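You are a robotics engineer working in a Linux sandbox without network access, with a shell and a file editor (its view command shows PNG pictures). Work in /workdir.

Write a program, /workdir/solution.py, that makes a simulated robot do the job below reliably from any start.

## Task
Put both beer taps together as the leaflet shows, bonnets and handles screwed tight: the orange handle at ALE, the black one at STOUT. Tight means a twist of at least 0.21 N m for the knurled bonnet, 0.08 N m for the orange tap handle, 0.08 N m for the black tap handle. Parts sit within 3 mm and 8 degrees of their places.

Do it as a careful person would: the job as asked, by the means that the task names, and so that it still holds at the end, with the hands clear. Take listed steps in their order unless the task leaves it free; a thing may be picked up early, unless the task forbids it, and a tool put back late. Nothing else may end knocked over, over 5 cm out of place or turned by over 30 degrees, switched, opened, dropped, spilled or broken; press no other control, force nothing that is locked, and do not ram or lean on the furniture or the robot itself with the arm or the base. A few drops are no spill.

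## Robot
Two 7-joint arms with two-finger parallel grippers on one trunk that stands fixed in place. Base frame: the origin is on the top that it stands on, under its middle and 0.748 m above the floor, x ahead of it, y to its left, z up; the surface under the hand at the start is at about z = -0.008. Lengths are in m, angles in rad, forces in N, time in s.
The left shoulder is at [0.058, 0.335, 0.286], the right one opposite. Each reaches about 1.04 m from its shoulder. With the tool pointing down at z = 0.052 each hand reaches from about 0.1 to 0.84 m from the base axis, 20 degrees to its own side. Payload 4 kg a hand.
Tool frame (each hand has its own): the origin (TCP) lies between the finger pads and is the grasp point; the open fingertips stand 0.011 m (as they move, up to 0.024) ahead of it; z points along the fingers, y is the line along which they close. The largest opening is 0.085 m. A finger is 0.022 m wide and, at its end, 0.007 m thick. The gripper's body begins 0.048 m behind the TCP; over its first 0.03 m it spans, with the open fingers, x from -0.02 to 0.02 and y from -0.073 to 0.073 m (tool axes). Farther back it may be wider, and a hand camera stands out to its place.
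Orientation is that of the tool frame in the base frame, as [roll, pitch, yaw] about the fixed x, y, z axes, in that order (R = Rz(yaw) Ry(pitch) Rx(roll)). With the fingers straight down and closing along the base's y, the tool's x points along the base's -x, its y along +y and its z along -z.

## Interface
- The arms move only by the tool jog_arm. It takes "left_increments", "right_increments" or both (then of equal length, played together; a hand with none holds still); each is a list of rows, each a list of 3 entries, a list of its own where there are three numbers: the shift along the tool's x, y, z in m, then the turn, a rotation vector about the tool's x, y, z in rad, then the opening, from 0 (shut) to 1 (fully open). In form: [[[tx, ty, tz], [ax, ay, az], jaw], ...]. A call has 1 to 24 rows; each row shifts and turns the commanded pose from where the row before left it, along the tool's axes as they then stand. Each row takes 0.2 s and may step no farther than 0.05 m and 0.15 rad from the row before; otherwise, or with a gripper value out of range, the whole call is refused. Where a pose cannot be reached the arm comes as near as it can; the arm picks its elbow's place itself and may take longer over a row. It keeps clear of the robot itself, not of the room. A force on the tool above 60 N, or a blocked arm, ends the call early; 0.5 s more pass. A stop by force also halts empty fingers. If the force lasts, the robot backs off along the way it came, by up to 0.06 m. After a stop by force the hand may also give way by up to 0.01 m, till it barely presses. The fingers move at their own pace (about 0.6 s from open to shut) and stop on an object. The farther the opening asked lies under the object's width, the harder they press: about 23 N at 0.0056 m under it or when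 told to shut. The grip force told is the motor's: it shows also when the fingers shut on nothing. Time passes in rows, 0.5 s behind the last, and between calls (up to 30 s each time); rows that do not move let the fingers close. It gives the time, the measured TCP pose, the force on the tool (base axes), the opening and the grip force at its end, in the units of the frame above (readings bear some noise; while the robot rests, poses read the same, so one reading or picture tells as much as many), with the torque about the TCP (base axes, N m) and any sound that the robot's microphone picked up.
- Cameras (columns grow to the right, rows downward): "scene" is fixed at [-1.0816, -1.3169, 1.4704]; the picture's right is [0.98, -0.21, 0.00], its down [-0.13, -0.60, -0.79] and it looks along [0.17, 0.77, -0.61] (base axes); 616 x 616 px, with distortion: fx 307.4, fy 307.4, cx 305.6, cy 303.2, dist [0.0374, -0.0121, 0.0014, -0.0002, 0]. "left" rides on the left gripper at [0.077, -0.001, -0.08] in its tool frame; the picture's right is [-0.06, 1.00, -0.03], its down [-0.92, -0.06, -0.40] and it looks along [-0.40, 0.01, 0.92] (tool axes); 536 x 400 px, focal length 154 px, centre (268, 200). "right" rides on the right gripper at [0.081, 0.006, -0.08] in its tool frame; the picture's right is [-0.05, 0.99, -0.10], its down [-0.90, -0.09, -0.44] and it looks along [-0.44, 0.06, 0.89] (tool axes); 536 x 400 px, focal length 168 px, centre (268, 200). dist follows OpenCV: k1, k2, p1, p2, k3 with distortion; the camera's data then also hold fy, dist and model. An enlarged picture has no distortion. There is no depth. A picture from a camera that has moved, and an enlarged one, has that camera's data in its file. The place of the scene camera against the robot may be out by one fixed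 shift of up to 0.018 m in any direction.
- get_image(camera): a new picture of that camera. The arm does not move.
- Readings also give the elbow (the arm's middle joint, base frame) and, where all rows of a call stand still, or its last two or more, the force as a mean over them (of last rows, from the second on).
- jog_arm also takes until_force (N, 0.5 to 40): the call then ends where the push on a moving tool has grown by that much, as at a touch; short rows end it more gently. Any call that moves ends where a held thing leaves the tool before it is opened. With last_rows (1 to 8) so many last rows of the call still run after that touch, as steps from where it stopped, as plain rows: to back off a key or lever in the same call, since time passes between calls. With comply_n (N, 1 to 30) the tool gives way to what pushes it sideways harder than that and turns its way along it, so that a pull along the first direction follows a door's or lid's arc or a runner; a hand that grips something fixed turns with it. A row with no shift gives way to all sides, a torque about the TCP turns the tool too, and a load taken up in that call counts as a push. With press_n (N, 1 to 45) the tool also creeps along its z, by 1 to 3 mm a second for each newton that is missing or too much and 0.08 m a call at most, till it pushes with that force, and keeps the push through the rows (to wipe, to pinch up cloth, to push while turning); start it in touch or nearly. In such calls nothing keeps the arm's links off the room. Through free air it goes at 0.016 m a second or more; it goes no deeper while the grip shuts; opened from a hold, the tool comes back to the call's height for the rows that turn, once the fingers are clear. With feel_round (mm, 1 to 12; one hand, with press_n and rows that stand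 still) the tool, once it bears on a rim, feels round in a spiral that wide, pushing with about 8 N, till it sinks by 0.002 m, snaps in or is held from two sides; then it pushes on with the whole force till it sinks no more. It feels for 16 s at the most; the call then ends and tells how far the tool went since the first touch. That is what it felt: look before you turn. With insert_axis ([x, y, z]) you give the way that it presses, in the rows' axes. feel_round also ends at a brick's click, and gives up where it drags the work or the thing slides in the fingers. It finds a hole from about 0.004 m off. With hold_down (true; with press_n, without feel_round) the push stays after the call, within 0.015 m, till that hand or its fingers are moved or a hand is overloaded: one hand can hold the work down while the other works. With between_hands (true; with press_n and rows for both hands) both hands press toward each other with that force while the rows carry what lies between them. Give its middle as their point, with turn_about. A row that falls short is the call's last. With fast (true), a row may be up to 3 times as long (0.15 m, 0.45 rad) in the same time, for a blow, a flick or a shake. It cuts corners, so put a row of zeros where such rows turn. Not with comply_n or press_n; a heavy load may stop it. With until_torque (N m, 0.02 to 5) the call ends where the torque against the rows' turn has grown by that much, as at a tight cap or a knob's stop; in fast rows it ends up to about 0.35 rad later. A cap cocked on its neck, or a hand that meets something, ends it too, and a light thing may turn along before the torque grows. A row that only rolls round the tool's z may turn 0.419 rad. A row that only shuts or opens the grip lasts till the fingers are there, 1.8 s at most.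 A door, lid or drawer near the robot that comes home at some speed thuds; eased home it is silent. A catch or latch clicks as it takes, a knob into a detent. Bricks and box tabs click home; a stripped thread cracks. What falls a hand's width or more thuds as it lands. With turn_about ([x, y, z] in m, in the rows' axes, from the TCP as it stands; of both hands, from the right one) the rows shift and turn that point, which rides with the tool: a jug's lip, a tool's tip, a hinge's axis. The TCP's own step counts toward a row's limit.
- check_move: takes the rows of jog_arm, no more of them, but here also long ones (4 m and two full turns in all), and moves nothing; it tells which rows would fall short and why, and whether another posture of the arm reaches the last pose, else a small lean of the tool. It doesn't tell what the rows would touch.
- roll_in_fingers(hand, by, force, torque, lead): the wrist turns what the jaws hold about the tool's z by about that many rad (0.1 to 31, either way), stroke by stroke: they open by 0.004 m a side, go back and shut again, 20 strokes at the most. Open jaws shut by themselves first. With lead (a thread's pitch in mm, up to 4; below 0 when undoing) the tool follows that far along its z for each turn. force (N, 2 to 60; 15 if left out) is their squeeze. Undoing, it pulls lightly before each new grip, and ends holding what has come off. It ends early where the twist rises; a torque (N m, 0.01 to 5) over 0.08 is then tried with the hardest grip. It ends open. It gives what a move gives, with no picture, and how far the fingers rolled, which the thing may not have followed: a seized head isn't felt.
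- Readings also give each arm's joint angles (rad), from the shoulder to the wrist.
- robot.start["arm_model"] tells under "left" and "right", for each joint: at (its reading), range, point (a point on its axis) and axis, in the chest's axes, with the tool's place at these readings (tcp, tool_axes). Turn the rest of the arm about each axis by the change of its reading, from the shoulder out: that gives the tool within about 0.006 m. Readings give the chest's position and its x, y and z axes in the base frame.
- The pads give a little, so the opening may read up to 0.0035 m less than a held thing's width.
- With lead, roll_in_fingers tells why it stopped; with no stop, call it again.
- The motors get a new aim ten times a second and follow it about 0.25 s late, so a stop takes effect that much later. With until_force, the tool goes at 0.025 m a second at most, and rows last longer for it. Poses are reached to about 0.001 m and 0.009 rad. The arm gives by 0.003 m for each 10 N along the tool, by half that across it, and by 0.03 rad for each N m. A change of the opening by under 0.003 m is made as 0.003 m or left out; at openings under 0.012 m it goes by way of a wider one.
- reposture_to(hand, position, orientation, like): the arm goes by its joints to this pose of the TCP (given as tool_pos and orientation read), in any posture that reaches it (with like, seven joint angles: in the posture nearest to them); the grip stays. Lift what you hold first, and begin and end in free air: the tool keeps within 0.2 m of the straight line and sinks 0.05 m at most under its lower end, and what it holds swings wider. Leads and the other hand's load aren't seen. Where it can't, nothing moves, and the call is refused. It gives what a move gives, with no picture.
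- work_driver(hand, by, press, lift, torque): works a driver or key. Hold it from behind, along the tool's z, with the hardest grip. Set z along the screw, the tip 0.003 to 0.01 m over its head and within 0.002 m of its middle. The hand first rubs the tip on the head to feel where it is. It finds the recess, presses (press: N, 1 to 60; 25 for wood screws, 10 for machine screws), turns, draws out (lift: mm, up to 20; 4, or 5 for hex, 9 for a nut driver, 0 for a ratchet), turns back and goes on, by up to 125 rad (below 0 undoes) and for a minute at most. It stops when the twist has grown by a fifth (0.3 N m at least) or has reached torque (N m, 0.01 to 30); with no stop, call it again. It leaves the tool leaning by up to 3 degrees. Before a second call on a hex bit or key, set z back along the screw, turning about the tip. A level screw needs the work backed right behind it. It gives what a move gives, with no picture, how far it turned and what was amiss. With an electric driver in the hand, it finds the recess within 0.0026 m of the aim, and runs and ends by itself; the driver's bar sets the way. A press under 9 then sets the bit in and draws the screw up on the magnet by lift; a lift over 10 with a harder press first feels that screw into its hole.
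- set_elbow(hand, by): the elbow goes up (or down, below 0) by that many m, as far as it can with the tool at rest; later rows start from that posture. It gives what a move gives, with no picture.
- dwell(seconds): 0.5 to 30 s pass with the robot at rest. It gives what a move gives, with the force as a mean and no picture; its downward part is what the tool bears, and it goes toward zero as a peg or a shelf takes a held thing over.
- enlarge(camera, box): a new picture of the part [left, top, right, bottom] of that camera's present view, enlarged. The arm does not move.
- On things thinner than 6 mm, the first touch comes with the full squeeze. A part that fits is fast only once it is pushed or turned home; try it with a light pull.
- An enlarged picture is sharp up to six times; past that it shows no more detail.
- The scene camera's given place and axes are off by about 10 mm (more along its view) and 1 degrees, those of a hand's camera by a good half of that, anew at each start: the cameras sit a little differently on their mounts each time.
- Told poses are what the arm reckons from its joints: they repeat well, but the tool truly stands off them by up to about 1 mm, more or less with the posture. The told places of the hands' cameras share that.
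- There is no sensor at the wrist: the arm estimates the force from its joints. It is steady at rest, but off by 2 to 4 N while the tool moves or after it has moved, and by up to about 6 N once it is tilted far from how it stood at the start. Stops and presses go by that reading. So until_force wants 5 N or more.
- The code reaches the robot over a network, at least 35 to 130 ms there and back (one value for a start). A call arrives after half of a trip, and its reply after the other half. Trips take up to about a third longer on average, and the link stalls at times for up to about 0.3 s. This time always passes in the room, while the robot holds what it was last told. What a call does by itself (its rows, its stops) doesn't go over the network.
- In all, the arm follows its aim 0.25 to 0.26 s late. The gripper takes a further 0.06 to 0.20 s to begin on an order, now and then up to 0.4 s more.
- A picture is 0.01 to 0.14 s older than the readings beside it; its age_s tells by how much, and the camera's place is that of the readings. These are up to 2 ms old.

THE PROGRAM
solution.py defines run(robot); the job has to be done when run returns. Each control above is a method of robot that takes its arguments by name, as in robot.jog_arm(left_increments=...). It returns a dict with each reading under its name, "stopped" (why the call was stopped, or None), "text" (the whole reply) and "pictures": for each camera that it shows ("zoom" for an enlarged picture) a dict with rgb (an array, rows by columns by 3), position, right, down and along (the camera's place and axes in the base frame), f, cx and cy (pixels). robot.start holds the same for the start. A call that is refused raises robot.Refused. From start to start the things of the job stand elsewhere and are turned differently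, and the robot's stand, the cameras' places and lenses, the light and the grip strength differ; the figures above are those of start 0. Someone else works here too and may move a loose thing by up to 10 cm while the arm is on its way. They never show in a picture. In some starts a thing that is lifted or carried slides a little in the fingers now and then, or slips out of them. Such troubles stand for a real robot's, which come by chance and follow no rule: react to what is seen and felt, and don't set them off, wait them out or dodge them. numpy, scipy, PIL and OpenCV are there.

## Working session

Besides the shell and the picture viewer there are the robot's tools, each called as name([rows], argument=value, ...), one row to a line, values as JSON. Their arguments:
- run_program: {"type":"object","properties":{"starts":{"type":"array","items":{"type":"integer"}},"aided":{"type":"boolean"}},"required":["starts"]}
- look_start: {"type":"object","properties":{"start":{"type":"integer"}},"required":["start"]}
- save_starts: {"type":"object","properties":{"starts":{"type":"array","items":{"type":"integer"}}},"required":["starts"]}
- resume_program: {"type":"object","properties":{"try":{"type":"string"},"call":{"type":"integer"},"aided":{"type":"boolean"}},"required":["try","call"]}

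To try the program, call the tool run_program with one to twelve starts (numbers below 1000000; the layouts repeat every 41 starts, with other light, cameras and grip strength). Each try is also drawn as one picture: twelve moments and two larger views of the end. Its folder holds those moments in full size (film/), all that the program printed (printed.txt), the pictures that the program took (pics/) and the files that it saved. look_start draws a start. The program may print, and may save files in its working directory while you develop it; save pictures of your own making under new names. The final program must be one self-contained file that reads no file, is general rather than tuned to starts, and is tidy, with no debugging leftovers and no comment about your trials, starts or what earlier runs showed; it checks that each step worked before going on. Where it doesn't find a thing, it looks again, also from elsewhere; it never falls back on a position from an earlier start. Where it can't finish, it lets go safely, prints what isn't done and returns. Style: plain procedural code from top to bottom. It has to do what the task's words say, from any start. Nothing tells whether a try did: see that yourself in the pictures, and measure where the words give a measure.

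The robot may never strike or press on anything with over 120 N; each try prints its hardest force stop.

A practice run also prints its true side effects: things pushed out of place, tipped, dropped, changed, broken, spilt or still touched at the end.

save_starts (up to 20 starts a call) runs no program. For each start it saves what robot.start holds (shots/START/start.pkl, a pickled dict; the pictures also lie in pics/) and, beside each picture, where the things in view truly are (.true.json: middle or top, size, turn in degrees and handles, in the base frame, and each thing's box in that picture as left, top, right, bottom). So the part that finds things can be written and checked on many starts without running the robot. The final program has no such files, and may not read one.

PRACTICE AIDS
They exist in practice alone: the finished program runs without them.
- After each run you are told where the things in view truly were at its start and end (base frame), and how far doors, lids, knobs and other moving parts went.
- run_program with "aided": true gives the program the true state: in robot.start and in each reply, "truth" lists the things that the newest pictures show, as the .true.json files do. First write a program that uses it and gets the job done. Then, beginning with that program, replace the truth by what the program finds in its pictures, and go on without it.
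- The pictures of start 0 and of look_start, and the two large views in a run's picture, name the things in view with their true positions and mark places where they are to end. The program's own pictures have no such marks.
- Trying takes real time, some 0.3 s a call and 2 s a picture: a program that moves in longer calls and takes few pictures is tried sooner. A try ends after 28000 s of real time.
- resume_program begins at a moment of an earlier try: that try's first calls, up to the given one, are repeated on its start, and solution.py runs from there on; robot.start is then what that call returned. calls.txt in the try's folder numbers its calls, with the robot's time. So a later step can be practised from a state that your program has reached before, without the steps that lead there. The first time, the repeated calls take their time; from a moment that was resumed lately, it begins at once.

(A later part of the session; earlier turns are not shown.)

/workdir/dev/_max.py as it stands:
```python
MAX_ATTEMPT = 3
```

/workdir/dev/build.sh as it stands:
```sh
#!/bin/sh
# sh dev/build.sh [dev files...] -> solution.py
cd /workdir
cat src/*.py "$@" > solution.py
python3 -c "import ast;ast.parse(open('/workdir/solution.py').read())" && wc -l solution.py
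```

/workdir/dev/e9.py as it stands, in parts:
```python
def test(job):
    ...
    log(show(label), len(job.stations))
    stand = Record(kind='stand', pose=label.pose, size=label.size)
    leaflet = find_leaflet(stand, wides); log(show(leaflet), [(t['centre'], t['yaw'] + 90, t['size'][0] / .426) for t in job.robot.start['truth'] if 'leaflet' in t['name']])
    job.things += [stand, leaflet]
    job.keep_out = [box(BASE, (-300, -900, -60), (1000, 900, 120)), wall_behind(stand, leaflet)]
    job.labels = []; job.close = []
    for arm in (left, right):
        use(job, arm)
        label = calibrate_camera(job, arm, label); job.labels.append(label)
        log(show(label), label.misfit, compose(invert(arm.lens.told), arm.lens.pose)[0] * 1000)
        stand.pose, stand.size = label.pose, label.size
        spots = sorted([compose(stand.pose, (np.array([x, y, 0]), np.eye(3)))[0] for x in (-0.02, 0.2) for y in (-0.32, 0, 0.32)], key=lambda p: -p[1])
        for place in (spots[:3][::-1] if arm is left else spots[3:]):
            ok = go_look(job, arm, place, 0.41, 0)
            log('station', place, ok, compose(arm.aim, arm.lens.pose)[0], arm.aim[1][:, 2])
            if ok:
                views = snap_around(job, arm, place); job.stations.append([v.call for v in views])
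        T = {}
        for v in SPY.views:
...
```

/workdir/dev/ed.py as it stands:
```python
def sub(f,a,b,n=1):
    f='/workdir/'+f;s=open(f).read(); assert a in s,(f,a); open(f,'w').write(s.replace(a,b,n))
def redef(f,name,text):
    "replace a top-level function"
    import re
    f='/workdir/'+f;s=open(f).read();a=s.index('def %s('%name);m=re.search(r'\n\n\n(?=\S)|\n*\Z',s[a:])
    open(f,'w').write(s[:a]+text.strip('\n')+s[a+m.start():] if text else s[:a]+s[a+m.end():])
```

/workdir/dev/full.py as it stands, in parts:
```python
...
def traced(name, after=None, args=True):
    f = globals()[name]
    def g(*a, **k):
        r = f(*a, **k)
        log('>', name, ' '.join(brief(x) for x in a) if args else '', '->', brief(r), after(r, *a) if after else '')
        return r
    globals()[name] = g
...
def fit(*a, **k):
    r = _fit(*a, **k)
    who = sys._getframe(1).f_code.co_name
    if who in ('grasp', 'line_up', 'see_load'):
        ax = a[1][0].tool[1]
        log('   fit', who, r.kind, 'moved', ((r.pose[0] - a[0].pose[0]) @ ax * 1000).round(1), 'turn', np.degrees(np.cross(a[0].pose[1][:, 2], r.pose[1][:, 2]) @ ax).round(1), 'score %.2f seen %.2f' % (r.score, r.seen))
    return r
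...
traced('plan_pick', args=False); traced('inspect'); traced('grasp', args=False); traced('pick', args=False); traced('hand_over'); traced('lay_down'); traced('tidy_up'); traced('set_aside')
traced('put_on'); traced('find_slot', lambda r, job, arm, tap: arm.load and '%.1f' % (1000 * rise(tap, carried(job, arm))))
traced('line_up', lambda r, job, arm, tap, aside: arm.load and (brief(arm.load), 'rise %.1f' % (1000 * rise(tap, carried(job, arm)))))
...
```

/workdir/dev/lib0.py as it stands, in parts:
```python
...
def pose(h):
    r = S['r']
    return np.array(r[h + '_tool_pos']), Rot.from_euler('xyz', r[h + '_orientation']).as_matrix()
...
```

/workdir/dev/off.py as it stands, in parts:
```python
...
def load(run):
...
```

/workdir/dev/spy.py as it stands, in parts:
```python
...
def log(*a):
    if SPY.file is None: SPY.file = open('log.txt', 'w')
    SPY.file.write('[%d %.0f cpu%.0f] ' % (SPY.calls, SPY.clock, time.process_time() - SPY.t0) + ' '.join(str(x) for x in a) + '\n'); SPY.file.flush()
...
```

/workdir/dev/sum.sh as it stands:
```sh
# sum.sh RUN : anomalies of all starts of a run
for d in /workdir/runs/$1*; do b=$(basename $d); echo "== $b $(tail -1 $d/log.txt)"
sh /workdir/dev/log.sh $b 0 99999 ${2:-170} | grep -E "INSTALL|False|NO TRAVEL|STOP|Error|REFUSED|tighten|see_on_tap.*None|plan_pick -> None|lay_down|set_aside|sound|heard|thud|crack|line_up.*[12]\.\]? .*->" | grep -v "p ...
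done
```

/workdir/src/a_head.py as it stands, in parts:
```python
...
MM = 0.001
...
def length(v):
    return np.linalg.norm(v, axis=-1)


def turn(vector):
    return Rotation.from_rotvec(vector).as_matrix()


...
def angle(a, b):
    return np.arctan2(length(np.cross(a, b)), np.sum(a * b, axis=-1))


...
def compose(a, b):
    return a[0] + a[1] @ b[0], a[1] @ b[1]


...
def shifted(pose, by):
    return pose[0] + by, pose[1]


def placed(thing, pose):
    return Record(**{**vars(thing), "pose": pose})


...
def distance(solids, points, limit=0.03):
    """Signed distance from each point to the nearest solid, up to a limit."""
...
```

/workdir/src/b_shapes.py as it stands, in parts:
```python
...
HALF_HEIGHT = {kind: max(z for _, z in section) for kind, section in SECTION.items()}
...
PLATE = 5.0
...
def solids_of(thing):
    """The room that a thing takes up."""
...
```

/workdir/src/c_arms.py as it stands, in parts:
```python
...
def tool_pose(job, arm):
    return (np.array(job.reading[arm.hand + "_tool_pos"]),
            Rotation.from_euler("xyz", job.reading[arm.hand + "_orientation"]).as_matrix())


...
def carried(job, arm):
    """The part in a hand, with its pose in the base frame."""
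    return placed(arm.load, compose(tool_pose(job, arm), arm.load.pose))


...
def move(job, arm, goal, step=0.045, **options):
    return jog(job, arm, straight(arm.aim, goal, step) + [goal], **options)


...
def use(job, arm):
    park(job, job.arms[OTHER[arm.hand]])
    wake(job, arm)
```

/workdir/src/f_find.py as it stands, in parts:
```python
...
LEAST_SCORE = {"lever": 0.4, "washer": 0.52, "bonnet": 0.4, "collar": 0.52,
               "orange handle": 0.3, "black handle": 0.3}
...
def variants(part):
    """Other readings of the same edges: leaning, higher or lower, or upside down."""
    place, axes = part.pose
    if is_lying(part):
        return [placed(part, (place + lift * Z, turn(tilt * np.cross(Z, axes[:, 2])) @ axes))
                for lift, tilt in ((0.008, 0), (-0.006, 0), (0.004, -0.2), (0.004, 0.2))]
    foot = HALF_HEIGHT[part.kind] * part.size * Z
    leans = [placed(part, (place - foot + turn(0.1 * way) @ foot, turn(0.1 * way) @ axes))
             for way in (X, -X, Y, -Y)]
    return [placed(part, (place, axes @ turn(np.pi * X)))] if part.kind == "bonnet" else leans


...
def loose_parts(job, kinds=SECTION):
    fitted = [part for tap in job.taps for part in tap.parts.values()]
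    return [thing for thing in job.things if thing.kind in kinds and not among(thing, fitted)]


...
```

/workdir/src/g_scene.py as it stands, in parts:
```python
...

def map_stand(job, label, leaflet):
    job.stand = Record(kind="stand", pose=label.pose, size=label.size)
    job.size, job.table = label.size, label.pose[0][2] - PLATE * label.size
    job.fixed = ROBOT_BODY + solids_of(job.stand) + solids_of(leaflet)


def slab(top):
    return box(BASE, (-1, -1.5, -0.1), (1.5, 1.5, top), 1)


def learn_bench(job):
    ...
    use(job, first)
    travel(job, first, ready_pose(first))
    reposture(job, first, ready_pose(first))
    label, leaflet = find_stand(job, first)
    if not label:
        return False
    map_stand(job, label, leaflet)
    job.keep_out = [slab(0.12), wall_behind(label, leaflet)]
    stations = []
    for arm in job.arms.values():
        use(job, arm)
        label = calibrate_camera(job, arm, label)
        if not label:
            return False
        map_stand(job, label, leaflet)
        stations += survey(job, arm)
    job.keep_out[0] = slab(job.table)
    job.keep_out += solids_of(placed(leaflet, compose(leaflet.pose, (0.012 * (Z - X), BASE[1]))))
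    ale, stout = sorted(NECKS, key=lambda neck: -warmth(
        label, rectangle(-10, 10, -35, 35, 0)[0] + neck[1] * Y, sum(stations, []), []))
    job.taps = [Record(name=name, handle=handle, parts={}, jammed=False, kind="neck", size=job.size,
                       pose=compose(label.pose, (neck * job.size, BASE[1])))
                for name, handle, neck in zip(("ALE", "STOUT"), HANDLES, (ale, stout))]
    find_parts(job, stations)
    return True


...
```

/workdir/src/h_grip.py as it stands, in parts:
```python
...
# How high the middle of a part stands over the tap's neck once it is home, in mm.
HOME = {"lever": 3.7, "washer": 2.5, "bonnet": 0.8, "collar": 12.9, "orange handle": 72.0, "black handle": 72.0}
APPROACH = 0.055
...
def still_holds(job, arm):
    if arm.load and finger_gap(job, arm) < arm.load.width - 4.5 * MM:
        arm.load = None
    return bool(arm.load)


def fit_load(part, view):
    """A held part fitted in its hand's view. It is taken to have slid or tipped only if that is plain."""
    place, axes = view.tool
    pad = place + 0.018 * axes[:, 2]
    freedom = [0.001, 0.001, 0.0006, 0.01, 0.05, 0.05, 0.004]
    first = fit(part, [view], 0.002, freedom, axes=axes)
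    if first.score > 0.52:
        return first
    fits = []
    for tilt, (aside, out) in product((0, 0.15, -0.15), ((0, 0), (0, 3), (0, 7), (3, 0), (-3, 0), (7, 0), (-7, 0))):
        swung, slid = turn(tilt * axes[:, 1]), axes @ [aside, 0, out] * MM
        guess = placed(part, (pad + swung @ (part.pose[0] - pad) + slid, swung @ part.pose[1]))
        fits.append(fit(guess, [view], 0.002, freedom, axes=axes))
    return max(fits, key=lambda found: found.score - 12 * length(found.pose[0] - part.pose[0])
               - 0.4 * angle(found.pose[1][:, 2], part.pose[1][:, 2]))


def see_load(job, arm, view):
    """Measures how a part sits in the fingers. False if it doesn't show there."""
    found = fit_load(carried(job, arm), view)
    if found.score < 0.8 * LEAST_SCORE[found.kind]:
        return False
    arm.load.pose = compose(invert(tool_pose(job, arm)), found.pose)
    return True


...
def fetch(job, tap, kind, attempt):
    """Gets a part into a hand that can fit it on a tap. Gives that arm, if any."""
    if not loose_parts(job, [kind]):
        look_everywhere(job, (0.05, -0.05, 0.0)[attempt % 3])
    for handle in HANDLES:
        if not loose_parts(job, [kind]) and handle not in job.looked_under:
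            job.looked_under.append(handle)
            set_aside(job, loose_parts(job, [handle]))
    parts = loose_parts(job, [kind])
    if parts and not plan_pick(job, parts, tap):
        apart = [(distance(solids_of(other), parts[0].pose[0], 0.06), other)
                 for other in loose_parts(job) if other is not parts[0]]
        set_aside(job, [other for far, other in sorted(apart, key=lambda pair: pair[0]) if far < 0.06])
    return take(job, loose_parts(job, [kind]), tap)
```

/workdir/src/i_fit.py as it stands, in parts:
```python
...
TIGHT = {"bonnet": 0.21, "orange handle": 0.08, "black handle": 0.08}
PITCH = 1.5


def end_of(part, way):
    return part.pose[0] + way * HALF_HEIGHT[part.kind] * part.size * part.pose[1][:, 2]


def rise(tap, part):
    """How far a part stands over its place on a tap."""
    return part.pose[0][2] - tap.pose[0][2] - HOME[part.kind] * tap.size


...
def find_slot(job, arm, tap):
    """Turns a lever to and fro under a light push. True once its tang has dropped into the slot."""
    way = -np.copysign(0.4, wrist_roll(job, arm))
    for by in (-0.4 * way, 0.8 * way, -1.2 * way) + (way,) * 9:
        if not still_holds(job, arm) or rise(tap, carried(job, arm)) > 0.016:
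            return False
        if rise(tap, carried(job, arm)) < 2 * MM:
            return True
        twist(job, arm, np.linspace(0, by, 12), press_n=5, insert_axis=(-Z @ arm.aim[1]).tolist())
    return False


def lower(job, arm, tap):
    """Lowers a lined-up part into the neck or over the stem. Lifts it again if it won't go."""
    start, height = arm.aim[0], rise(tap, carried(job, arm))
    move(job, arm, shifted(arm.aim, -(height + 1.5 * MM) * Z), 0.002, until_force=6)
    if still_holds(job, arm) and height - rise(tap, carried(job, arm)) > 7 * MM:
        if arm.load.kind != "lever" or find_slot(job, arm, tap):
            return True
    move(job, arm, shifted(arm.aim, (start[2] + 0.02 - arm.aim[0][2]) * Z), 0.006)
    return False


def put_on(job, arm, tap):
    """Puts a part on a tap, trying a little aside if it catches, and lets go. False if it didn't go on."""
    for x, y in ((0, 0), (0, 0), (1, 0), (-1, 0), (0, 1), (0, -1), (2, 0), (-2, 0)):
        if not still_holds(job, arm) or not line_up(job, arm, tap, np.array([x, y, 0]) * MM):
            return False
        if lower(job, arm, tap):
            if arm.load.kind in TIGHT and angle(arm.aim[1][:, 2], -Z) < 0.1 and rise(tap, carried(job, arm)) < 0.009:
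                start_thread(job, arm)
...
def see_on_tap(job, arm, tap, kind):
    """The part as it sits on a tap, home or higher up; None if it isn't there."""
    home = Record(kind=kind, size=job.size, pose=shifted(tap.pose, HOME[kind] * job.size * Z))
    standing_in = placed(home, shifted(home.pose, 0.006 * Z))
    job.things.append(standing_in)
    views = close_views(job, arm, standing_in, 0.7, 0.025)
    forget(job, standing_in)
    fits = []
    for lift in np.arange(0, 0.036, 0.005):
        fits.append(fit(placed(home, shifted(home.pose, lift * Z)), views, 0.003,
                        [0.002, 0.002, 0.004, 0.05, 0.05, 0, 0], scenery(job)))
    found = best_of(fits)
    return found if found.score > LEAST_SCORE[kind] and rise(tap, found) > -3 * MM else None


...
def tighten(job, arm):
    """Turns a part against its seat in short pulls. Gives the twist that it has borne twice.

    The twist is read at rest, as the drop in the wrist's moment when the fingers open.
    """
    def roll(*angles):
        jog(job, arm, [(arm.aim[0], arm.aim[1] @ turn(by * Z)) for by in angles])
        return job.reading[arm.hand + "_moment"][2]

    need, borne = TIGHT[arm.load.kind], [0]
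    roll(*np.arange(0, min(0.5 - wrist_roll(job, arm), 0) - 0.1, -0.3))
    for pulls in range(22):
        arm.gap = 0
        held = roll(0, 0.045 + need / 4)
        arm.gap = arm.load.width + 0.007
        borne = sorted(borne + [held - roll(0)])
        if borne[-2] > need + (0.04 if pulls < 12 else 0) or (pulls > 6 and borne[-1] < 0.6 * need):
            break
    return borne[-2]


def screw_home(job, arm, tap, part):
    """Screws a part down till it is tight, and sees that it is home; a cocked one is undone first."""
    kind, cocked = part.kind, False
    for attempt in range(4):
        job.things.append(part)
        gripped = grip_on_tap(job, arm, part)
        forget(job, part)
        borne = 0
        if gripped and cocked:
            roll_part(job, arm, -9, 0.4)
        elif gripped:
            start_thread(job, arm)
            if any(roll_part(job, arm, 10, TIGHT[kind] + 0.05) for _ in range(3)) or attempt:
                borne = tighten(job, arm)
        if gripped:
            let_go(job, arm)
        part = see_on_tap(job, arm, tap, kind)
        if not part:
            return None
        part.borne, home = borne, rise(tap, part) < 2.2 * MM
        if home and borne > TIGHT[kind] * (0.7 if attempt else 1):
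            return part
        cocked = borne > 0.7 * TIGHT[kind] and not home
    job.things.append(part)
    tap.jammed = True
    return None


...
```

View /workdir/v.png

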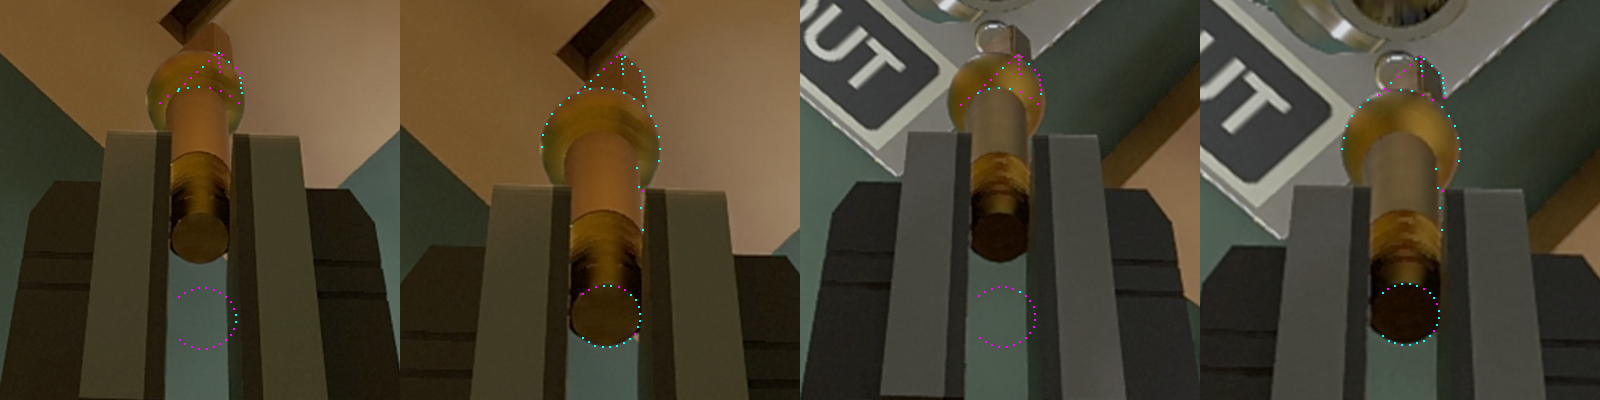

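```bash
cd /workdir/dev && cat > /tmp/e.py <<'EOF'
import sys; sys.path.insert(0,'/workdir/dev')
from ed import *
redef('src/h_grip.py','fit_load','''
def fit_load(part, view):
    """A held part fitted in its hand's view. It is taken to have slid or tipped only if that is plain."""
    place, axes = view.tool
    pad = place + 0.018 * axes[:, 2]
    changes = [(0, -slide * Z, 3 * slide) for slide in np.arange(0, min(HALF_HEIGHT[part.kind] + 6, 28), 3) * MM]
    changes += [(tilt, aside * MM * axes[:, 0], 0.02 + 0.3 * abs(tilt) + 0.01 * abs(aside))
                for tilt in (0, 0.15, -0.15, 0.3, -0.3) for aside in (0, 3, -3, 7, -7)]
    fits = []
    for tilt, shift, doubt in changes:
        swung = turn(tilt * axes[:, 1])
        guess = placed(part, (pad + swung @ (part.pose[0] - pad) + shift, swung @ part.pose[1]))
        found = fit(guess, [view], 0.002, [0.001, 0.001, 0.0006, 0.01, 0.05, 0.05, 0.004], axes=axes)
        if not fits and found.score > 0.6 and length(found.pose[0] - part.pose[0]) < MM:
            return found
        fits.append((found.score - doubt - 12 * length(found.pose[0] - guess.pose[0]), found))
    return max(fits, key=lambda pair: pair[0])[1]
''')
sub('src/h_grip.py','if found.score < 0.8 * LEAST_SCORE[found.kind]:','if found.score < 0.38:')
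sub('src/h_grip.py','"orange handle": 72.0, "black handle": 72.0','"orange handle": 72.5, "black handle": 72.5')
sub('src/h_grip.py','''        apart = [(distance(solids_of(other), parts[0].pose[0], 0.06), other)
                 for other in loose_parts(job) if other is not parts[0]]
''','''        stuck = parts[attempt % len(parts)]
        apart = [(distance(solids_of(other), stuck.pose[0], 0.06), other) for other in loose_parts(job)]
''')
sub('src/f_find.py','''        return [placed(part, (place + lift * Z, turn(tilt * np.cross(Z, axes[:, 2])) @ axes))
                for lift, tilt in ((0.008, 0), (-0.006, 0), (0.004, -0.2), (0.004, 0.2))]
''','''        changes = [(0.008, 0, 0), (-0.006, 0, 0), (0.004, -0.2, 0), (0.004, 0.2, 0)]
        changes += [(0, 0, spin) for spin in (0.8, 1.6, 2.4) if part.kind == "lever"]
        return [placed(part, (place + lift * Z, turn(tilt * np.cross(Z, axes[:, 2])) @ axes @ turn(spin * Z)))
                for lift, tilt, spin in changes]
''')
sub('src/f_find.py','leaning, higher or lower, or upside down','leaning, higher or lower, rolled or upside down')
sub('src/i_fit.py','PITCH = 1.5\n','PITCH = 1.5\nSEATED = 2.8 * MM\n')
sub('src/i_fit.py','rise(tap, part) < 2.2 * MM','rise(tap, part) < SEATED',2)
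sub('src/i_fit.py','rise(tap, carried(job, arm)) < 2 * MM','rise(tap, carried(job, arm)) < 5 * MM')
sub('src/i_fit.py','> -3 * MM else','> -3.5 * MM else')
sub('src/i_fit.py','cocked = borne > 0.7 * TIGHT[kind] and not home','cocked = borne > 0.7 * TIGHT[kind] and not home and attempt < 2')
sub('src/i_fit.py','roll(0, 0.045 + need / 4)','roll(0, min(0.05 + need / 4 + 0.01 * pulls, 0.105))')
redef('src/i_fit.py','lower','''
def lower(job, arm, tap):
    """Lowers a lined-up part into the neck or over the stem. Lifts it again if it won't go."""
    def sink():
        depth = rise(tap, carried(job, arm)) + 1.5 * MM
        move(job, arm, shifted(arm.aim, -depth * Z), 0.002, until_force=6)

    start = tool_pose(job, arm)[0][2]
    sink()
    if still_holds(job, arm) and start - tool_pose(job, arm)[0][2] > 7 * MM:
        if arm.load.kind != "lever" or rise(tap, carried(job, arm)) < SEATED:
            return True
        if find_slot(job, arm, tap):
            sink()
            return True
    move(job, arm, shifted(arm.aim, (start + 0.02 - arm.aim[0][2]) * Z), 0.006)
    return False
''')
sub('src/g_scene.py','''def map_stand(job, label, leaflet):
    job.stand = Record(kind="stand", pose=label.pose, size=label.size)
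    job.size, job.table = label.size, label.pose[0][2] - PLATE * label.size
''','''def map_stand(job, labels, leaflet):
    """Puts the stand on the map, midway between the sightings of its label."""
    place, job.size = np.mean([label.pose[0] for label in labels], axis=0), np.mean([label.size for label in labels])
    job.stand = Record(kind="stand", pose=(place, labels[-1].pose[1]), size=job.size)
    job.table = place[2] - PLATE * job.size
''')
sub('src/g_scene.py','''    map_stand(job, label, leaflet)
    job.keep_out = [slab(0.12)''','''    map_stand(job, [label], leaflet)
    job.keep_out = [slab(0.12)''')
sub('src/g_scene.py','''    stations = []
    for arm in job.arms.values():
        use(job, arm)
        label = calibrate''','''    stations, labels = [], []
    for arm in job.arms.values():
        use(job, arm)
        label = calibrate''')
sub('src/g_scene.py','''        map_stand(job, label, leaflet)
''','''        labels.append(label)
        map_stand(job, labels, leaflet)
''')
sub('src/g_scene.py','pose=compose(label.pose, (neck','pose=compose(job.stand.pose, (neck')
sub('dev/full.py',"traced('put_on');","""traced('put_on');traced('fit_load', lambda r, p, v: 'moved %s turn %.0f' % (((r.pose[0] - p.pose[0]) @ v.tool[1] * 1000).round(1), np.degrees(angle(r.pose[1][:, 2], p.pose[1][:, 2]))) + (' SLID' if length(r.pose[0] - p.pose[0]) > 0.002 or r.score < 0.45 else ''), args=False);""")
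sub('dev/sum.sh','INSTALL|False','INSTALL|SLID|DROP|False')
EOF
python3 /tmp/e.py; cat > drop.py <<'EOF'
DROPPED = set(); RNG = None
_jog2 = jog
def jog(job, arm, poses, **k):
    global RNG
    if RNG is None: RNG = np.random.default_rng(int(1e6 * abs(job.arms['left'].lens.told[0][0])))
    if sys._getframe(1).f_code.co_name == 'travel' and arm.load:
        key = sum(len(t.parts) for t in job.taps)
        if key not in DROPPED:
            DROPPED.add(key)
            if RNG.random() < 0.5:
                _jog2(job, arm, poses[:RNG.integers(1, len(poses) - 1)])
                arm.gap = arm.load.width + 0.006; _jog2(job, arm, [arm.aim] * 2)
                arm.gap = 0; _jog2(job, arm, [arm.aim] * 2)
                log('> DROP', arm.load.kind, arm.aim[0])
                return 'dropped'
    return _jog2(job, arm, poses, **k)
EOF
cat > q.py <<'EOF'
from off import *
C=pickle.load(open('loads.pkl','rb'))
out={};rng=np.random.default_rng(1)
for r,v,p,n in C[int(sys.argv[1])::2]:
    v.image=cv2.GaussianBlur(np.sqrt(v.rgb.astype(np.float32) + 8), (0, 0), 0.7)
    b=list(v.blockers)
    for k in range(10):
        m,a,h,ro=b[k];b[k]=(m-a[:,1]*0.0008*(1 if k%2==0 else -1),a,h,ro)
    v.blockers=b
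    t0=time.time();f=fit_load(p,v);ax=v.tool[1]
    d=(f.pose[0]-p.pose[0])@ax*1000;t=np.degrees(np.cross(p.pose[1][:,2],f.pose[1][:,2])@ax)[1]
    s=''
    if length(d)>1.6 or abs(t)>3 or f.score<.45: s+='<%s/%d %s %.0f %.2f>'%(r,v.call,d.round(1),t,f.score)
    sl=rng.uniform(1,min(HALF_HEIGHT[p.kind]+3,20));g=fit_load(placed(f,shifted(f.pose,sl*MM*Z)),v)
    d=(end_of(g,-1)-end_of(f,-1))*1000
    s+='%.1f'%length(d[:2])+('(%.0f:%.0f)'%(sl,d[2]) if length(d[:2])>1.5 else '')
    out.setdefault(p.kind,[]).append(s)
for k in out: print(k,' '.join(out[k]))
EOF
sh par.sh q.py
```

```text
lever 0.4 0.2 0.2 0.3 0.3 0.5 0.1 0.1 0.1 0.5 0.0 0.2 0.2 0.0
washer 0.5 0.3 0.5 0.2 0.2 0.4 0.2 0.1 0.4 0.4 0.3 0.2
bonnet 0.3 0.2 0.1 0.2 0.1 0.2 0.5 0.5 0.1 0.0 0.2 0.1
collar 0.2 0.2 0.3 0.1 0.2 0.7 0.3 0.2 0.2 0.0 0.0 0.1
orange handle 0.1 0.3 0.0 0.1 0.4 0.2 0.1 0.6 <29/735 [-1.4  0.2  1.1] 0 0.61>0.3 0.0 <30/446 [ 1.3 -0.7 -0.8] 0 0.59>0.2 <39/490 [-2.6 -0.6  0.3] 2 0.53>0.2 0.4
black handle 0.1 0.1 0.2 0.1 0.0 0.2 0.1 <39/599 [-0.4 -0.4  2.8] 1 0.60>0.1
lever 0.6 0.2 0.3 0.3 0.3 0.4 0.2 0.2 0.1 0.7 0.1 0.3 0.2 0.2
washer 0.4 0.3 0.6 0.2 0.2 0.3 0.1 0.1 0.4 0.4 0.7 0.2
bonnet 0.3 0.2 0.1 0.1 0.1 0.2 0.5 0.4 0.1 0.0 0.4 0.2
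collar 0.1 0.2 0.2 0.1 0.7 0.4 0.3 0.2 0.2 0.1 0.2 0.0
orange handle 0.1 0.0 0.1 0.0 0.0 0.3 0.3
black handle 0.4 0.2 0.0 0.1 0.1 <2/542 [-0.9 -0.4  2.8] 1 0.64>0.1 0.1 0.4 0.4 0.1 0.2 0.1 <39/590 [-0.4 -0.4  2.8] 0 0.62>0.2
```

```bash
cd /workdir && echo "MAX_ATTEMPT = 5" > dev/_max.py && sh dev/build.sh dev/spy.py dev/full.py dev/drop.py dev/_max.py
```

```text
1907 solution.py
```

run_program(starts=[45,63,77,46,47,48])

```text
start 45: the program ran to its end; ended at 876 s after 536 calls; force stops 0; side effects: none; picture: runs/029_start45/film.png
truly, at the start (base frame, m): tap lever middle [0.352, 0.292, 0.025], turned -47.0 degrees; bearing washer middle [0.308, 0.256, 0.017], turned 122.0 degrees; brass collar middle [0.282, 0.029, 0.0], turned -162.0 degrees; tap lever middle [0.306, -0.183, 0.025], turned 112.0 degrees; bearing washer middle [0.251, -0.196, 0.017], turned -51.0 degrees; brass collar middle [0.415, -0.212, -0.005], turned 17.0 degrees; knurled bonnet middle [0.358, 0.228, 0.015], turned 152.0 degrees; orange tap handle middle [0.369, -0.321, 0.011], turned -28.0 degrees; knurled bonnet middle [0.277, -0.298, 0.015], turned -67.0 degrees; black tap handle middle [0.448, 0.2, 0.013], turned -13.0 degrees; tap leaflet middle [0.549, -0.059, 0.115], turned -81.0 degrees; drying board middle [0.364, 0.243, 0.004], turned -42.0 degrees; drying board middle [0.296, -0.232, 0.004], turned -68.0 degrees
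truly, at the end (base frame, m): tap lever middle [0.316, 0.09, 0.078], turned -87.0 degrees; bearing washer middle [0.321, -0.017, 0.076], turned 74.0 degrees; brass collar middle [0.316, 0.09, 0.086], turned -151.0 degrees; tap lever middle [0.321, -0.017, 0.078], turned -87.0 degrees; bearing washer middle [0.317, 0.09, 0.076], turned -24.0 degrees; brass collar middle [0.338, 0.041, 0.0], turned -73.0 degrees; knurled bonnet middle [0.317, 0.09, 0.074], turned 78.0 degrees; orange tap handle middle [0.369, -0.322, 0.011], turned -28.0 degrees; knurled bonnet middle [0.321, -0.018, 0.074], turned -86.0 degrees; black tap handle middle [0.448, 0.2, 0.013], turned -13.0 degrees; tap leaflet middle [0.549, -0.059, 0.115], turned -81.0 degrees; drying board middle [0.364, 0.243, 0.004], turned -42.0 degrees; drying board middle [0.296, -0.232, 0.004], turned -68.0 degrees
Traceback (most recent call last):
  File "solution.py", line 1827, in run
    test(job)
    ~~~~^^^^^
  File "solution.py", line 1889, in test
    if job.taps or learn_bench(job): assemble(job)
                                     ~~~~~~~~^^^^^
  File "solution.py", line 1735, in assemble
    if not install(job, tap, tap.handle if step == "handle" else step):
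           ~~~~~~~^^^^^^^^^^^^^^^^^^^^^^^^^^^^^^^^^^^^^^^^^^^^^^^^^^^^
  File "solution.py", line 1883, in install
    return _install(job, tap, kind)
  File "solution.py", line 1690, in install
    arm = fetch(job, tap, kind, attempt)
  File "solution.py", line 1886, in fetch
    if attempt > globals().get('MAX_ATTEMPT', 9): raise RuntimeError('too many attempts')
                                                  ^^^^^^^^^^^^^^^^^^^^^^^^^^^^^^^^^^^^^^^
RuntimeError: too many attempts

start 63: the program ran to its end; ended at 395 s after 299 calls; force stops 0; side effects: none; picture: runs/029_start63/film.png
truly, at the start (base frame, m): tap lever middle [0.354, -0.301, 0.031], turned -77.0 degrees; bearing washer middle [0.417, -0.297, 0.022], turned 103.0 degrees; brass collar middle [0.273, -0.017, 0.003], turned 130.0 degrees; brass collar middle [0.208, -0.242, -0.002], turned -79.0 degrees; knurled bonnet middle [0.397, -0.256, 0.02], turned 64.0 degrees; orange tap handle middle [0.378, -0.444, 0.005], turned -87.0 degrees; knurled bonnet middle [0.213, -0.193, 0.002], turned 99.0 degrees; black tap handle middle [0.41, 0.13, 0.005], turned 168.0 degrees; tap leaflet middle [0.625, 0.121, 0.136], turned -99.0 degrees; drying board middle [0.373, -0.249, 0.008], turned 103.0 degrees
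truly, at the end (base frame, m): tap lever middle [0.317, 0.069, 0.09], turned -91.0 degrees; bearing washer middle [0.316, 0.069, 0.089], turned 147.0 degrees; brass collar middle [0.273, -0.017, 0.003], turned 130.0 degrees; tap lever middle [0.313, -0.051, 0.09], turned -93.0 degrees; bearing washer middle [0.347, 0.112, 0.002], turned -15.0 degrees; brass collar middle [0.208, -0.242, -0.002], turned -79.0 degrees; knurled bonnet middle [0.397, -0.256, 0.02], turned 64.0 degrees; orange tap handle middle [0.378, -0.444, 0.005], turned -87.0 degrees; knurled bonnet middle [0.213, -0.193, 0.002], turned 99.0 degrees; black tap handle middle [0.088, -0.176, 0.005], turned 93.0 degrees; tap leaflet middle [0.625, 0.121, 0.136], turned -99.0 degrees; drying board middle [0.22, 0.293, 0.008], turned 120.0 degrees
Traceback (most recent call last):
  File "solution.py", line 1827, in run
    test(job)
    ~~~~^^^^^
  File "solution.py", line 1889, in test
    if job.taps or learn_bench(job): assemble(job)
                                     ~~~~~~~~^^^^^
  File "solution.py", line 1735, in assemble
    if not install(job, tap, tap.handle if step == "handle" else step):
           ~~~~~~~^^^^^^^^^^^^^^^^^^^^^^^^^^^^^^^^^^^^^^^^^^^^^^^^^^^^
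  File "solution.py", line 1883, in install
    return _install(job, tap, kind)
  File "solution.py", line 1690, in install
    arm = fetch(job, tap, kind, attempt)
  File "solution.py", line 1886, in fetch
    if attempt > globals().get('MAX_ATTEMPT', 9): raise RuntimeError('too many attempts')
                                                  ^^^^^^^^^^^^^^^^^^^^^^^^^^^^^^^^^^^^^^^
RuntimeError: too many attempts

start 77: the program ran to its end; ended at 1426 s after 948 calls; force stops 0; side effects: none; picture: runs/029_start77/film.png
truly, at the start (base frame, m): tap lever middle [0.232, -0.386, 0.025], turned -94.0 degrees; bearing washer middle [0.287, -0.399, 0.017], turned -103.0 degrees; brass collar middle [0.419, -0.119, -0.004], turned -164.0 degrees; tap lever middle [0.367, 0.124, 0.025], turned -78.0 degrees; bearing washer middle [0.423, 0.126, 0.017], turned -72.0 degrees; brass collar middle [0.367, -0.257, -0.004], turned 54.0 degrees; knurled bonnet middle [0.19, 0.264, -0.001], turned 141.0 degrees; orange tap handle middle [0.202, -0.349, 0.017], turned 109.0 degrees; knurled bonnet middle [0.155, -0.248, -0.001], turned -17.0 degrees; black tap handle middle [0.306, -0.257, 0.013], turned 54.0 degrees; drying board middle [0.263, -0.347, 0.005], turned 86.0 degrees; tap leaflet middle [0.605, -0.053, 0.119], turned -106.0 degrees; drying board middle [0.386, 0.17, 0.005], turned 102.0 degrees
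truly, at the end (base frame, m): tap lever middle [0.296, -0.078, 0.078], turned 87.0 degrees; bearing washer middle [0.303, 0.029, 0.077], turned -34.0 degrees; brass collar middle [0.482, -0.098, 0.0], turned -144.0 degrees; tap lever middle [0.303, 0.029, 0.078], turned -92.0 degrees; brass collar middle [0.303, 0.03, 0.087], turned 73.0 degrees; knurled bonnet middle [0.296, -0.078, 0.074], turned -14.0 degrees; orange tap handle middle [0.202, -0.349, 0.017], turned 109.0 degrees; knurled bonnet middle [0.302, 0.029, 0.074], turned -97.0 degrees; black tap handle middle [0.306, -0.256, 0.013], turned 54.0 degrees; drying board middle [0.263, -0.346, 0.005], turned 86.0 degrees
Traceback (most recent call last):
  File "solution.py", line 1827, in run
    test(job)
    ~~~~^^^^^
  File "solution.py", line 1889, in test
    if job.taps or learn_bench(job): assemble(job)
                                     ~~~~~~~~^^^^^
  File "solution.py", line 1735, in assemble
    if not install(job, tap, tap.handle if step == "handle" else step):
           ~~~~~~~^^^^^^^^^^^^^^^^^^^^^^^^^^^^^^^^^^^^^^^^^^^^^^^^^^^^
  File "solution.py", line 1883, in install
    return _install(job, tap, kind)
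  File "solution.py", line 1690, in install
    arm = fetch(job, tap, kind, attempt)
  File "solution.py", line 1886, in fetch
    if attempt > globals().get('MAX_ATTEMPT', 9): raise RuntimeError('too many attempts')
                                                  ^^^^^^^^^^^^^^^^^^^^^^^^^^^^^^^^^^^^^^^
RuntimeError: too many attempts

start 46: the program ran to its end; ended at 249 s after 176 calls; force stops 0; side effects: none; picture: runs/029_start46/film.png
truly, at the start (base frame, m): tap lever middle [0.339, 0.38, 0.028], turned 111.0 degrees; bearing washer middle [0.278, 0.367, 0.019], turned 94.0 degrees; brass collar middle [0.272, 0.222, -0.005], turned 35.0 degrees; tap lever middle [0.321, -0.155, 0.028], turned 103.0 degrees; bearing washer middle [0.259, -0.159, 0.019], turned -92.0 degrees; brass collar middle [0.207, -0.035, -0.005], turned -36.0 degrees; knurled bonnet middle [0.157, 0.309, -0.001], turned 6.0 degrees; orange tap handle middle [0.289, -0.335, 0.002], turned -98.0 degrees; knurled bonnet middle [0.23, -0.27, -0.001], turned -55.0 degrees; black tap handle middle [0.367, 0.281, 0.021], turned 55.0 degrees; tap leaflet middle [0.579, 0.0, 0.124], turned -72.0 degrees; drying board middle [0.327, 0.326, 0.005], turned -69.0 degrees; drying board middle [0.302, -0.207, 0.005], turned -77.0 degrees
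truly, at the end (base frame, m): tap lever middle [0.306, 0.108, 0.087], turned 98.0 degrees; bearing washer middle [0.278, 0.367, 0.019], turned 94.0 degrees; brass collar middle [0.272, 0.222, -0.005], turned 35.0 degrees; tap lever middle [0.264, -0.077, -0.004], turned -94.0 degrees; bearing washer middle [0.259, -0.159, 0.019], turned -86.0 degrees; brass collar middle [0.207, -0.035, -0.005], turned -36.0 degrees; knurled bonnet middle [0.157, 0.309, -0.001], turned 6.0 degrees; orange tap handle middle [0.289, -0.335, 0.002], turned -98.0 degrees; knurled bonnet middle [0.23, -0.27, -0.001], turned -55.0 degrees; black tap handle middle [0.367, 0.281, 0.021], turned 55.0 degrees; drying board middle [0.327, 0.326, 0.005], turned -69.0 degrees; tap leaflet middle [0.579, 0.0, 0.124], turned -72.0 degrees
Traceback (most recent call last):
  File "solution.py", line 1827, in run
    test(job)
    ~~~~^^^^^
  File "solution.py", line 1889, in test
    if job.taps or learn_bench(job): assemble(job)
                                     ~~~~~~~~^^^^^
  File "solution.py", line 1735, in assemble
    if not install(job, tap, tap.handle if step == "handle" else step):
           ~~~~~~~^^^^^^^^^^^^^^^^^^^^^^^^^^^^^^^^^^^^^^^^^^^^^^^^^^^^
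  File "solution.py", line 1883, in install
    return _install(job, tap, kind)
  File "solution.py", line 1690, in install
    arm = fetch(job, tap, kind, attempt)
  File "solution.py", line 1886, in fetch
    if attempt > globals().get('MAX_ATTEMPT', 9): raise RuntimeError('too many attempts')
                                                  ^^^^^^^^^^^^^^^^^^^^^^^^^^^^^^^^^^^^^^^
RuntimeError: too many attempts

start 47: the program ran to its end; ended at 258 s after 183 calls; force stops 0; side effects: none; picture: runs/029_start47/film.png
truly, at the start (base frame, m): tap lever middle [0.303, 0.216, 0.03], turned 80.0 degrees; bearing washer middle [0.241, 0.237, 0.021], turned 82.0 degrees; brass collar middle [0.115, 0.074, -0.004], turned -7.0 degrees; tap lever middle [0.336, -0.288, 0.03], turned 81.0 degrees; bearing washer middle [0.274, -0.268, 0.021], turned -96.0 degrees; brass collar middle [0.199, -0.437, -0.004], turned 179.0 degrees; knurled bonnet middle [0.283, 0.289, 0.0], turned -60.0 degrees; orange tap handle middle [0.423, -0.381, 0.004], turned 174.0 degrees; knurled bonnet middle [0.273, -0.218, 0.0], turned -115.0 degrees; black tap handle middle [0.35, 0.104, 0.013], turned -83.0 degrees; tap leaflet middle [0.54, -0.081, 0.124], turned -88.0 degrees; drying board middle [0.263, 0.173, 0.007], turned -100.0 degrees; drying board middle [0.297, -0.331, 0.007], turned -99.0 degrees
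truly, at the end (base frame, m): tap lever middle [0.231, -0.019, 0.091], turned 95.0 degrees; bearing washer middle [0.241, 0.237, 0.021], turned 82.0 degrees; brass collar middle [0.115, 0.074, -0.004], turned -7.0 degrees; tap lever middle [0.363, -0.064, -0.003], turned -67.0 degrees; bearing washer middle [0.274, -0.268, 0.021], turned -96.0 degrees; brass collar middle [0.199, -0.437, -0.004], turned 179.0 degrees; knurled bonnet middle [0.283, 0.289, 0.0], turned -60.0 degrees; orange tap handle middle [0.423, -0.381, 0.004], turned 174.0 degrees; knurled bonnet middle [0.273, -0.218, 0.0], turned -115.0 degrees; black tap handle middle [0.35, 0.104, 0.013], turned -83.0 degrees; drying board middle [0.263, 0.173, 0.007], turned -100.0 degrees; tap leaflet middle [0.54, -0.081, 0.124], turned -88.0 degrees; drying board middle [0.297, -0.331, 0.007], turned -99.0 degrees
Traceback (most recent call last):
  File "solution.py", line 1827, in run
    test(job)
    ~~~~^^^^^
  File "solution.py", line 1889, in test
    if job.taps or learn_bench(job): assemble(job)
                                     ~~~~~~~~^^^^^
  File "solution.py", line 1735, in assemble
    if not install(job, tap, tap.handle if step == "handle" else step):
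           ~~~~~~~^^^^^^^^^^^^^^^^^^^^^^^^^^^^^^^^^^^^^^^^^^^^^^^^^^^^
  File "solution.py", line 1883, in install
    return _install(job, tap, kind)
  File "solution.py", line 1690, in install
    arm = fetch(job, tap, kind, attempt)
  File "solution.py", line 1886, in fetch
    if attempt > globals().get('MAX_ATTEMPT', 9): raise RuntimeError('too many attempts')
                                                  ^^^^^^^^^^^^^^^^^^^^^^^^^^^^^^^^^^^^^^^
RuntimeError: too many attempts

start 48: the program ran to its end; ended at 427 s after 309 calls; force stops 0; side effects: none; picture: runs/029_start48/film.png
truly, at the start (base frame, m): tap lever middle [0.27, 0.297, 0.034], turned -75.0 degrees; bearing washer middle [0.207, 0.295, 0.025], turned 101.0 degrees; brass collar middle [0.187, -0.044, 0.001], turned 89.0 degrees; tap lever middle [0.323, -0.213, 0.034], turned 95.0 degrees; bearing washer middle [0.261, -0.209, 0.025], turned 84.0 degrees; brass collar middle [0.39, -0.247, 0.001], turned -54.0 degrees; knurled bonnet middle [0.15, 0.24, 0.004], turned 47.0 degrees; orange tap handle middle [0.245, -0.397, 0.008], turned -101.0 degrees; knurled bonnet middle [0.193, -0.335, 0.004], turned -119.0 degrees; black tap handle middle [0.411, 0.149, 0.008], turned -96.0 degrees; tap leaflet middle [0.603, -0.112, 0.134], turned -87.0 degrees; drying board middle [0.297, -0.262, 0.011], turned -85.0 degrees; drying board middle [0.248, 0.246, 0.011], turned -79.0 degrees
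truly, at the end (base frame, m): 
Traceback (most recent call last):
  File "solution.py", line 1827, in run
    test(job)
    ~~~~^^^^^
  File "solution.py", line 1889, in test
    if job.taps or learn_bench(job): assemble(job)
                                     ~~~~~~~~^^^^^
  File "solution.py", line 1735, in assemble
    if not install(job, tap, tap.handle if step == "handle" else step):
           ~~~~~~~^^^^^^^^^^^^^^^^^^^^^^^^^^^^^^^^^^^^^^^^^^^^^^^^^^^^
  File "solution.py", line 1883, in install
    return _install(job, tap, kind)
  File "solution.py", line 1690, in install
    arm = fetch(job, tap, kind, attempt)
  File "solution.py", line 1886, in fetch
    if attempt > globals().get('MAX_ATTEMPT', 9): raise RuntimeError('too many attempts')
                                                  ^^^^^^^^^^^^^^^^^^^^^^^^^^^^^^^^^^^^^^^
RuntimeError: too many attempts
```

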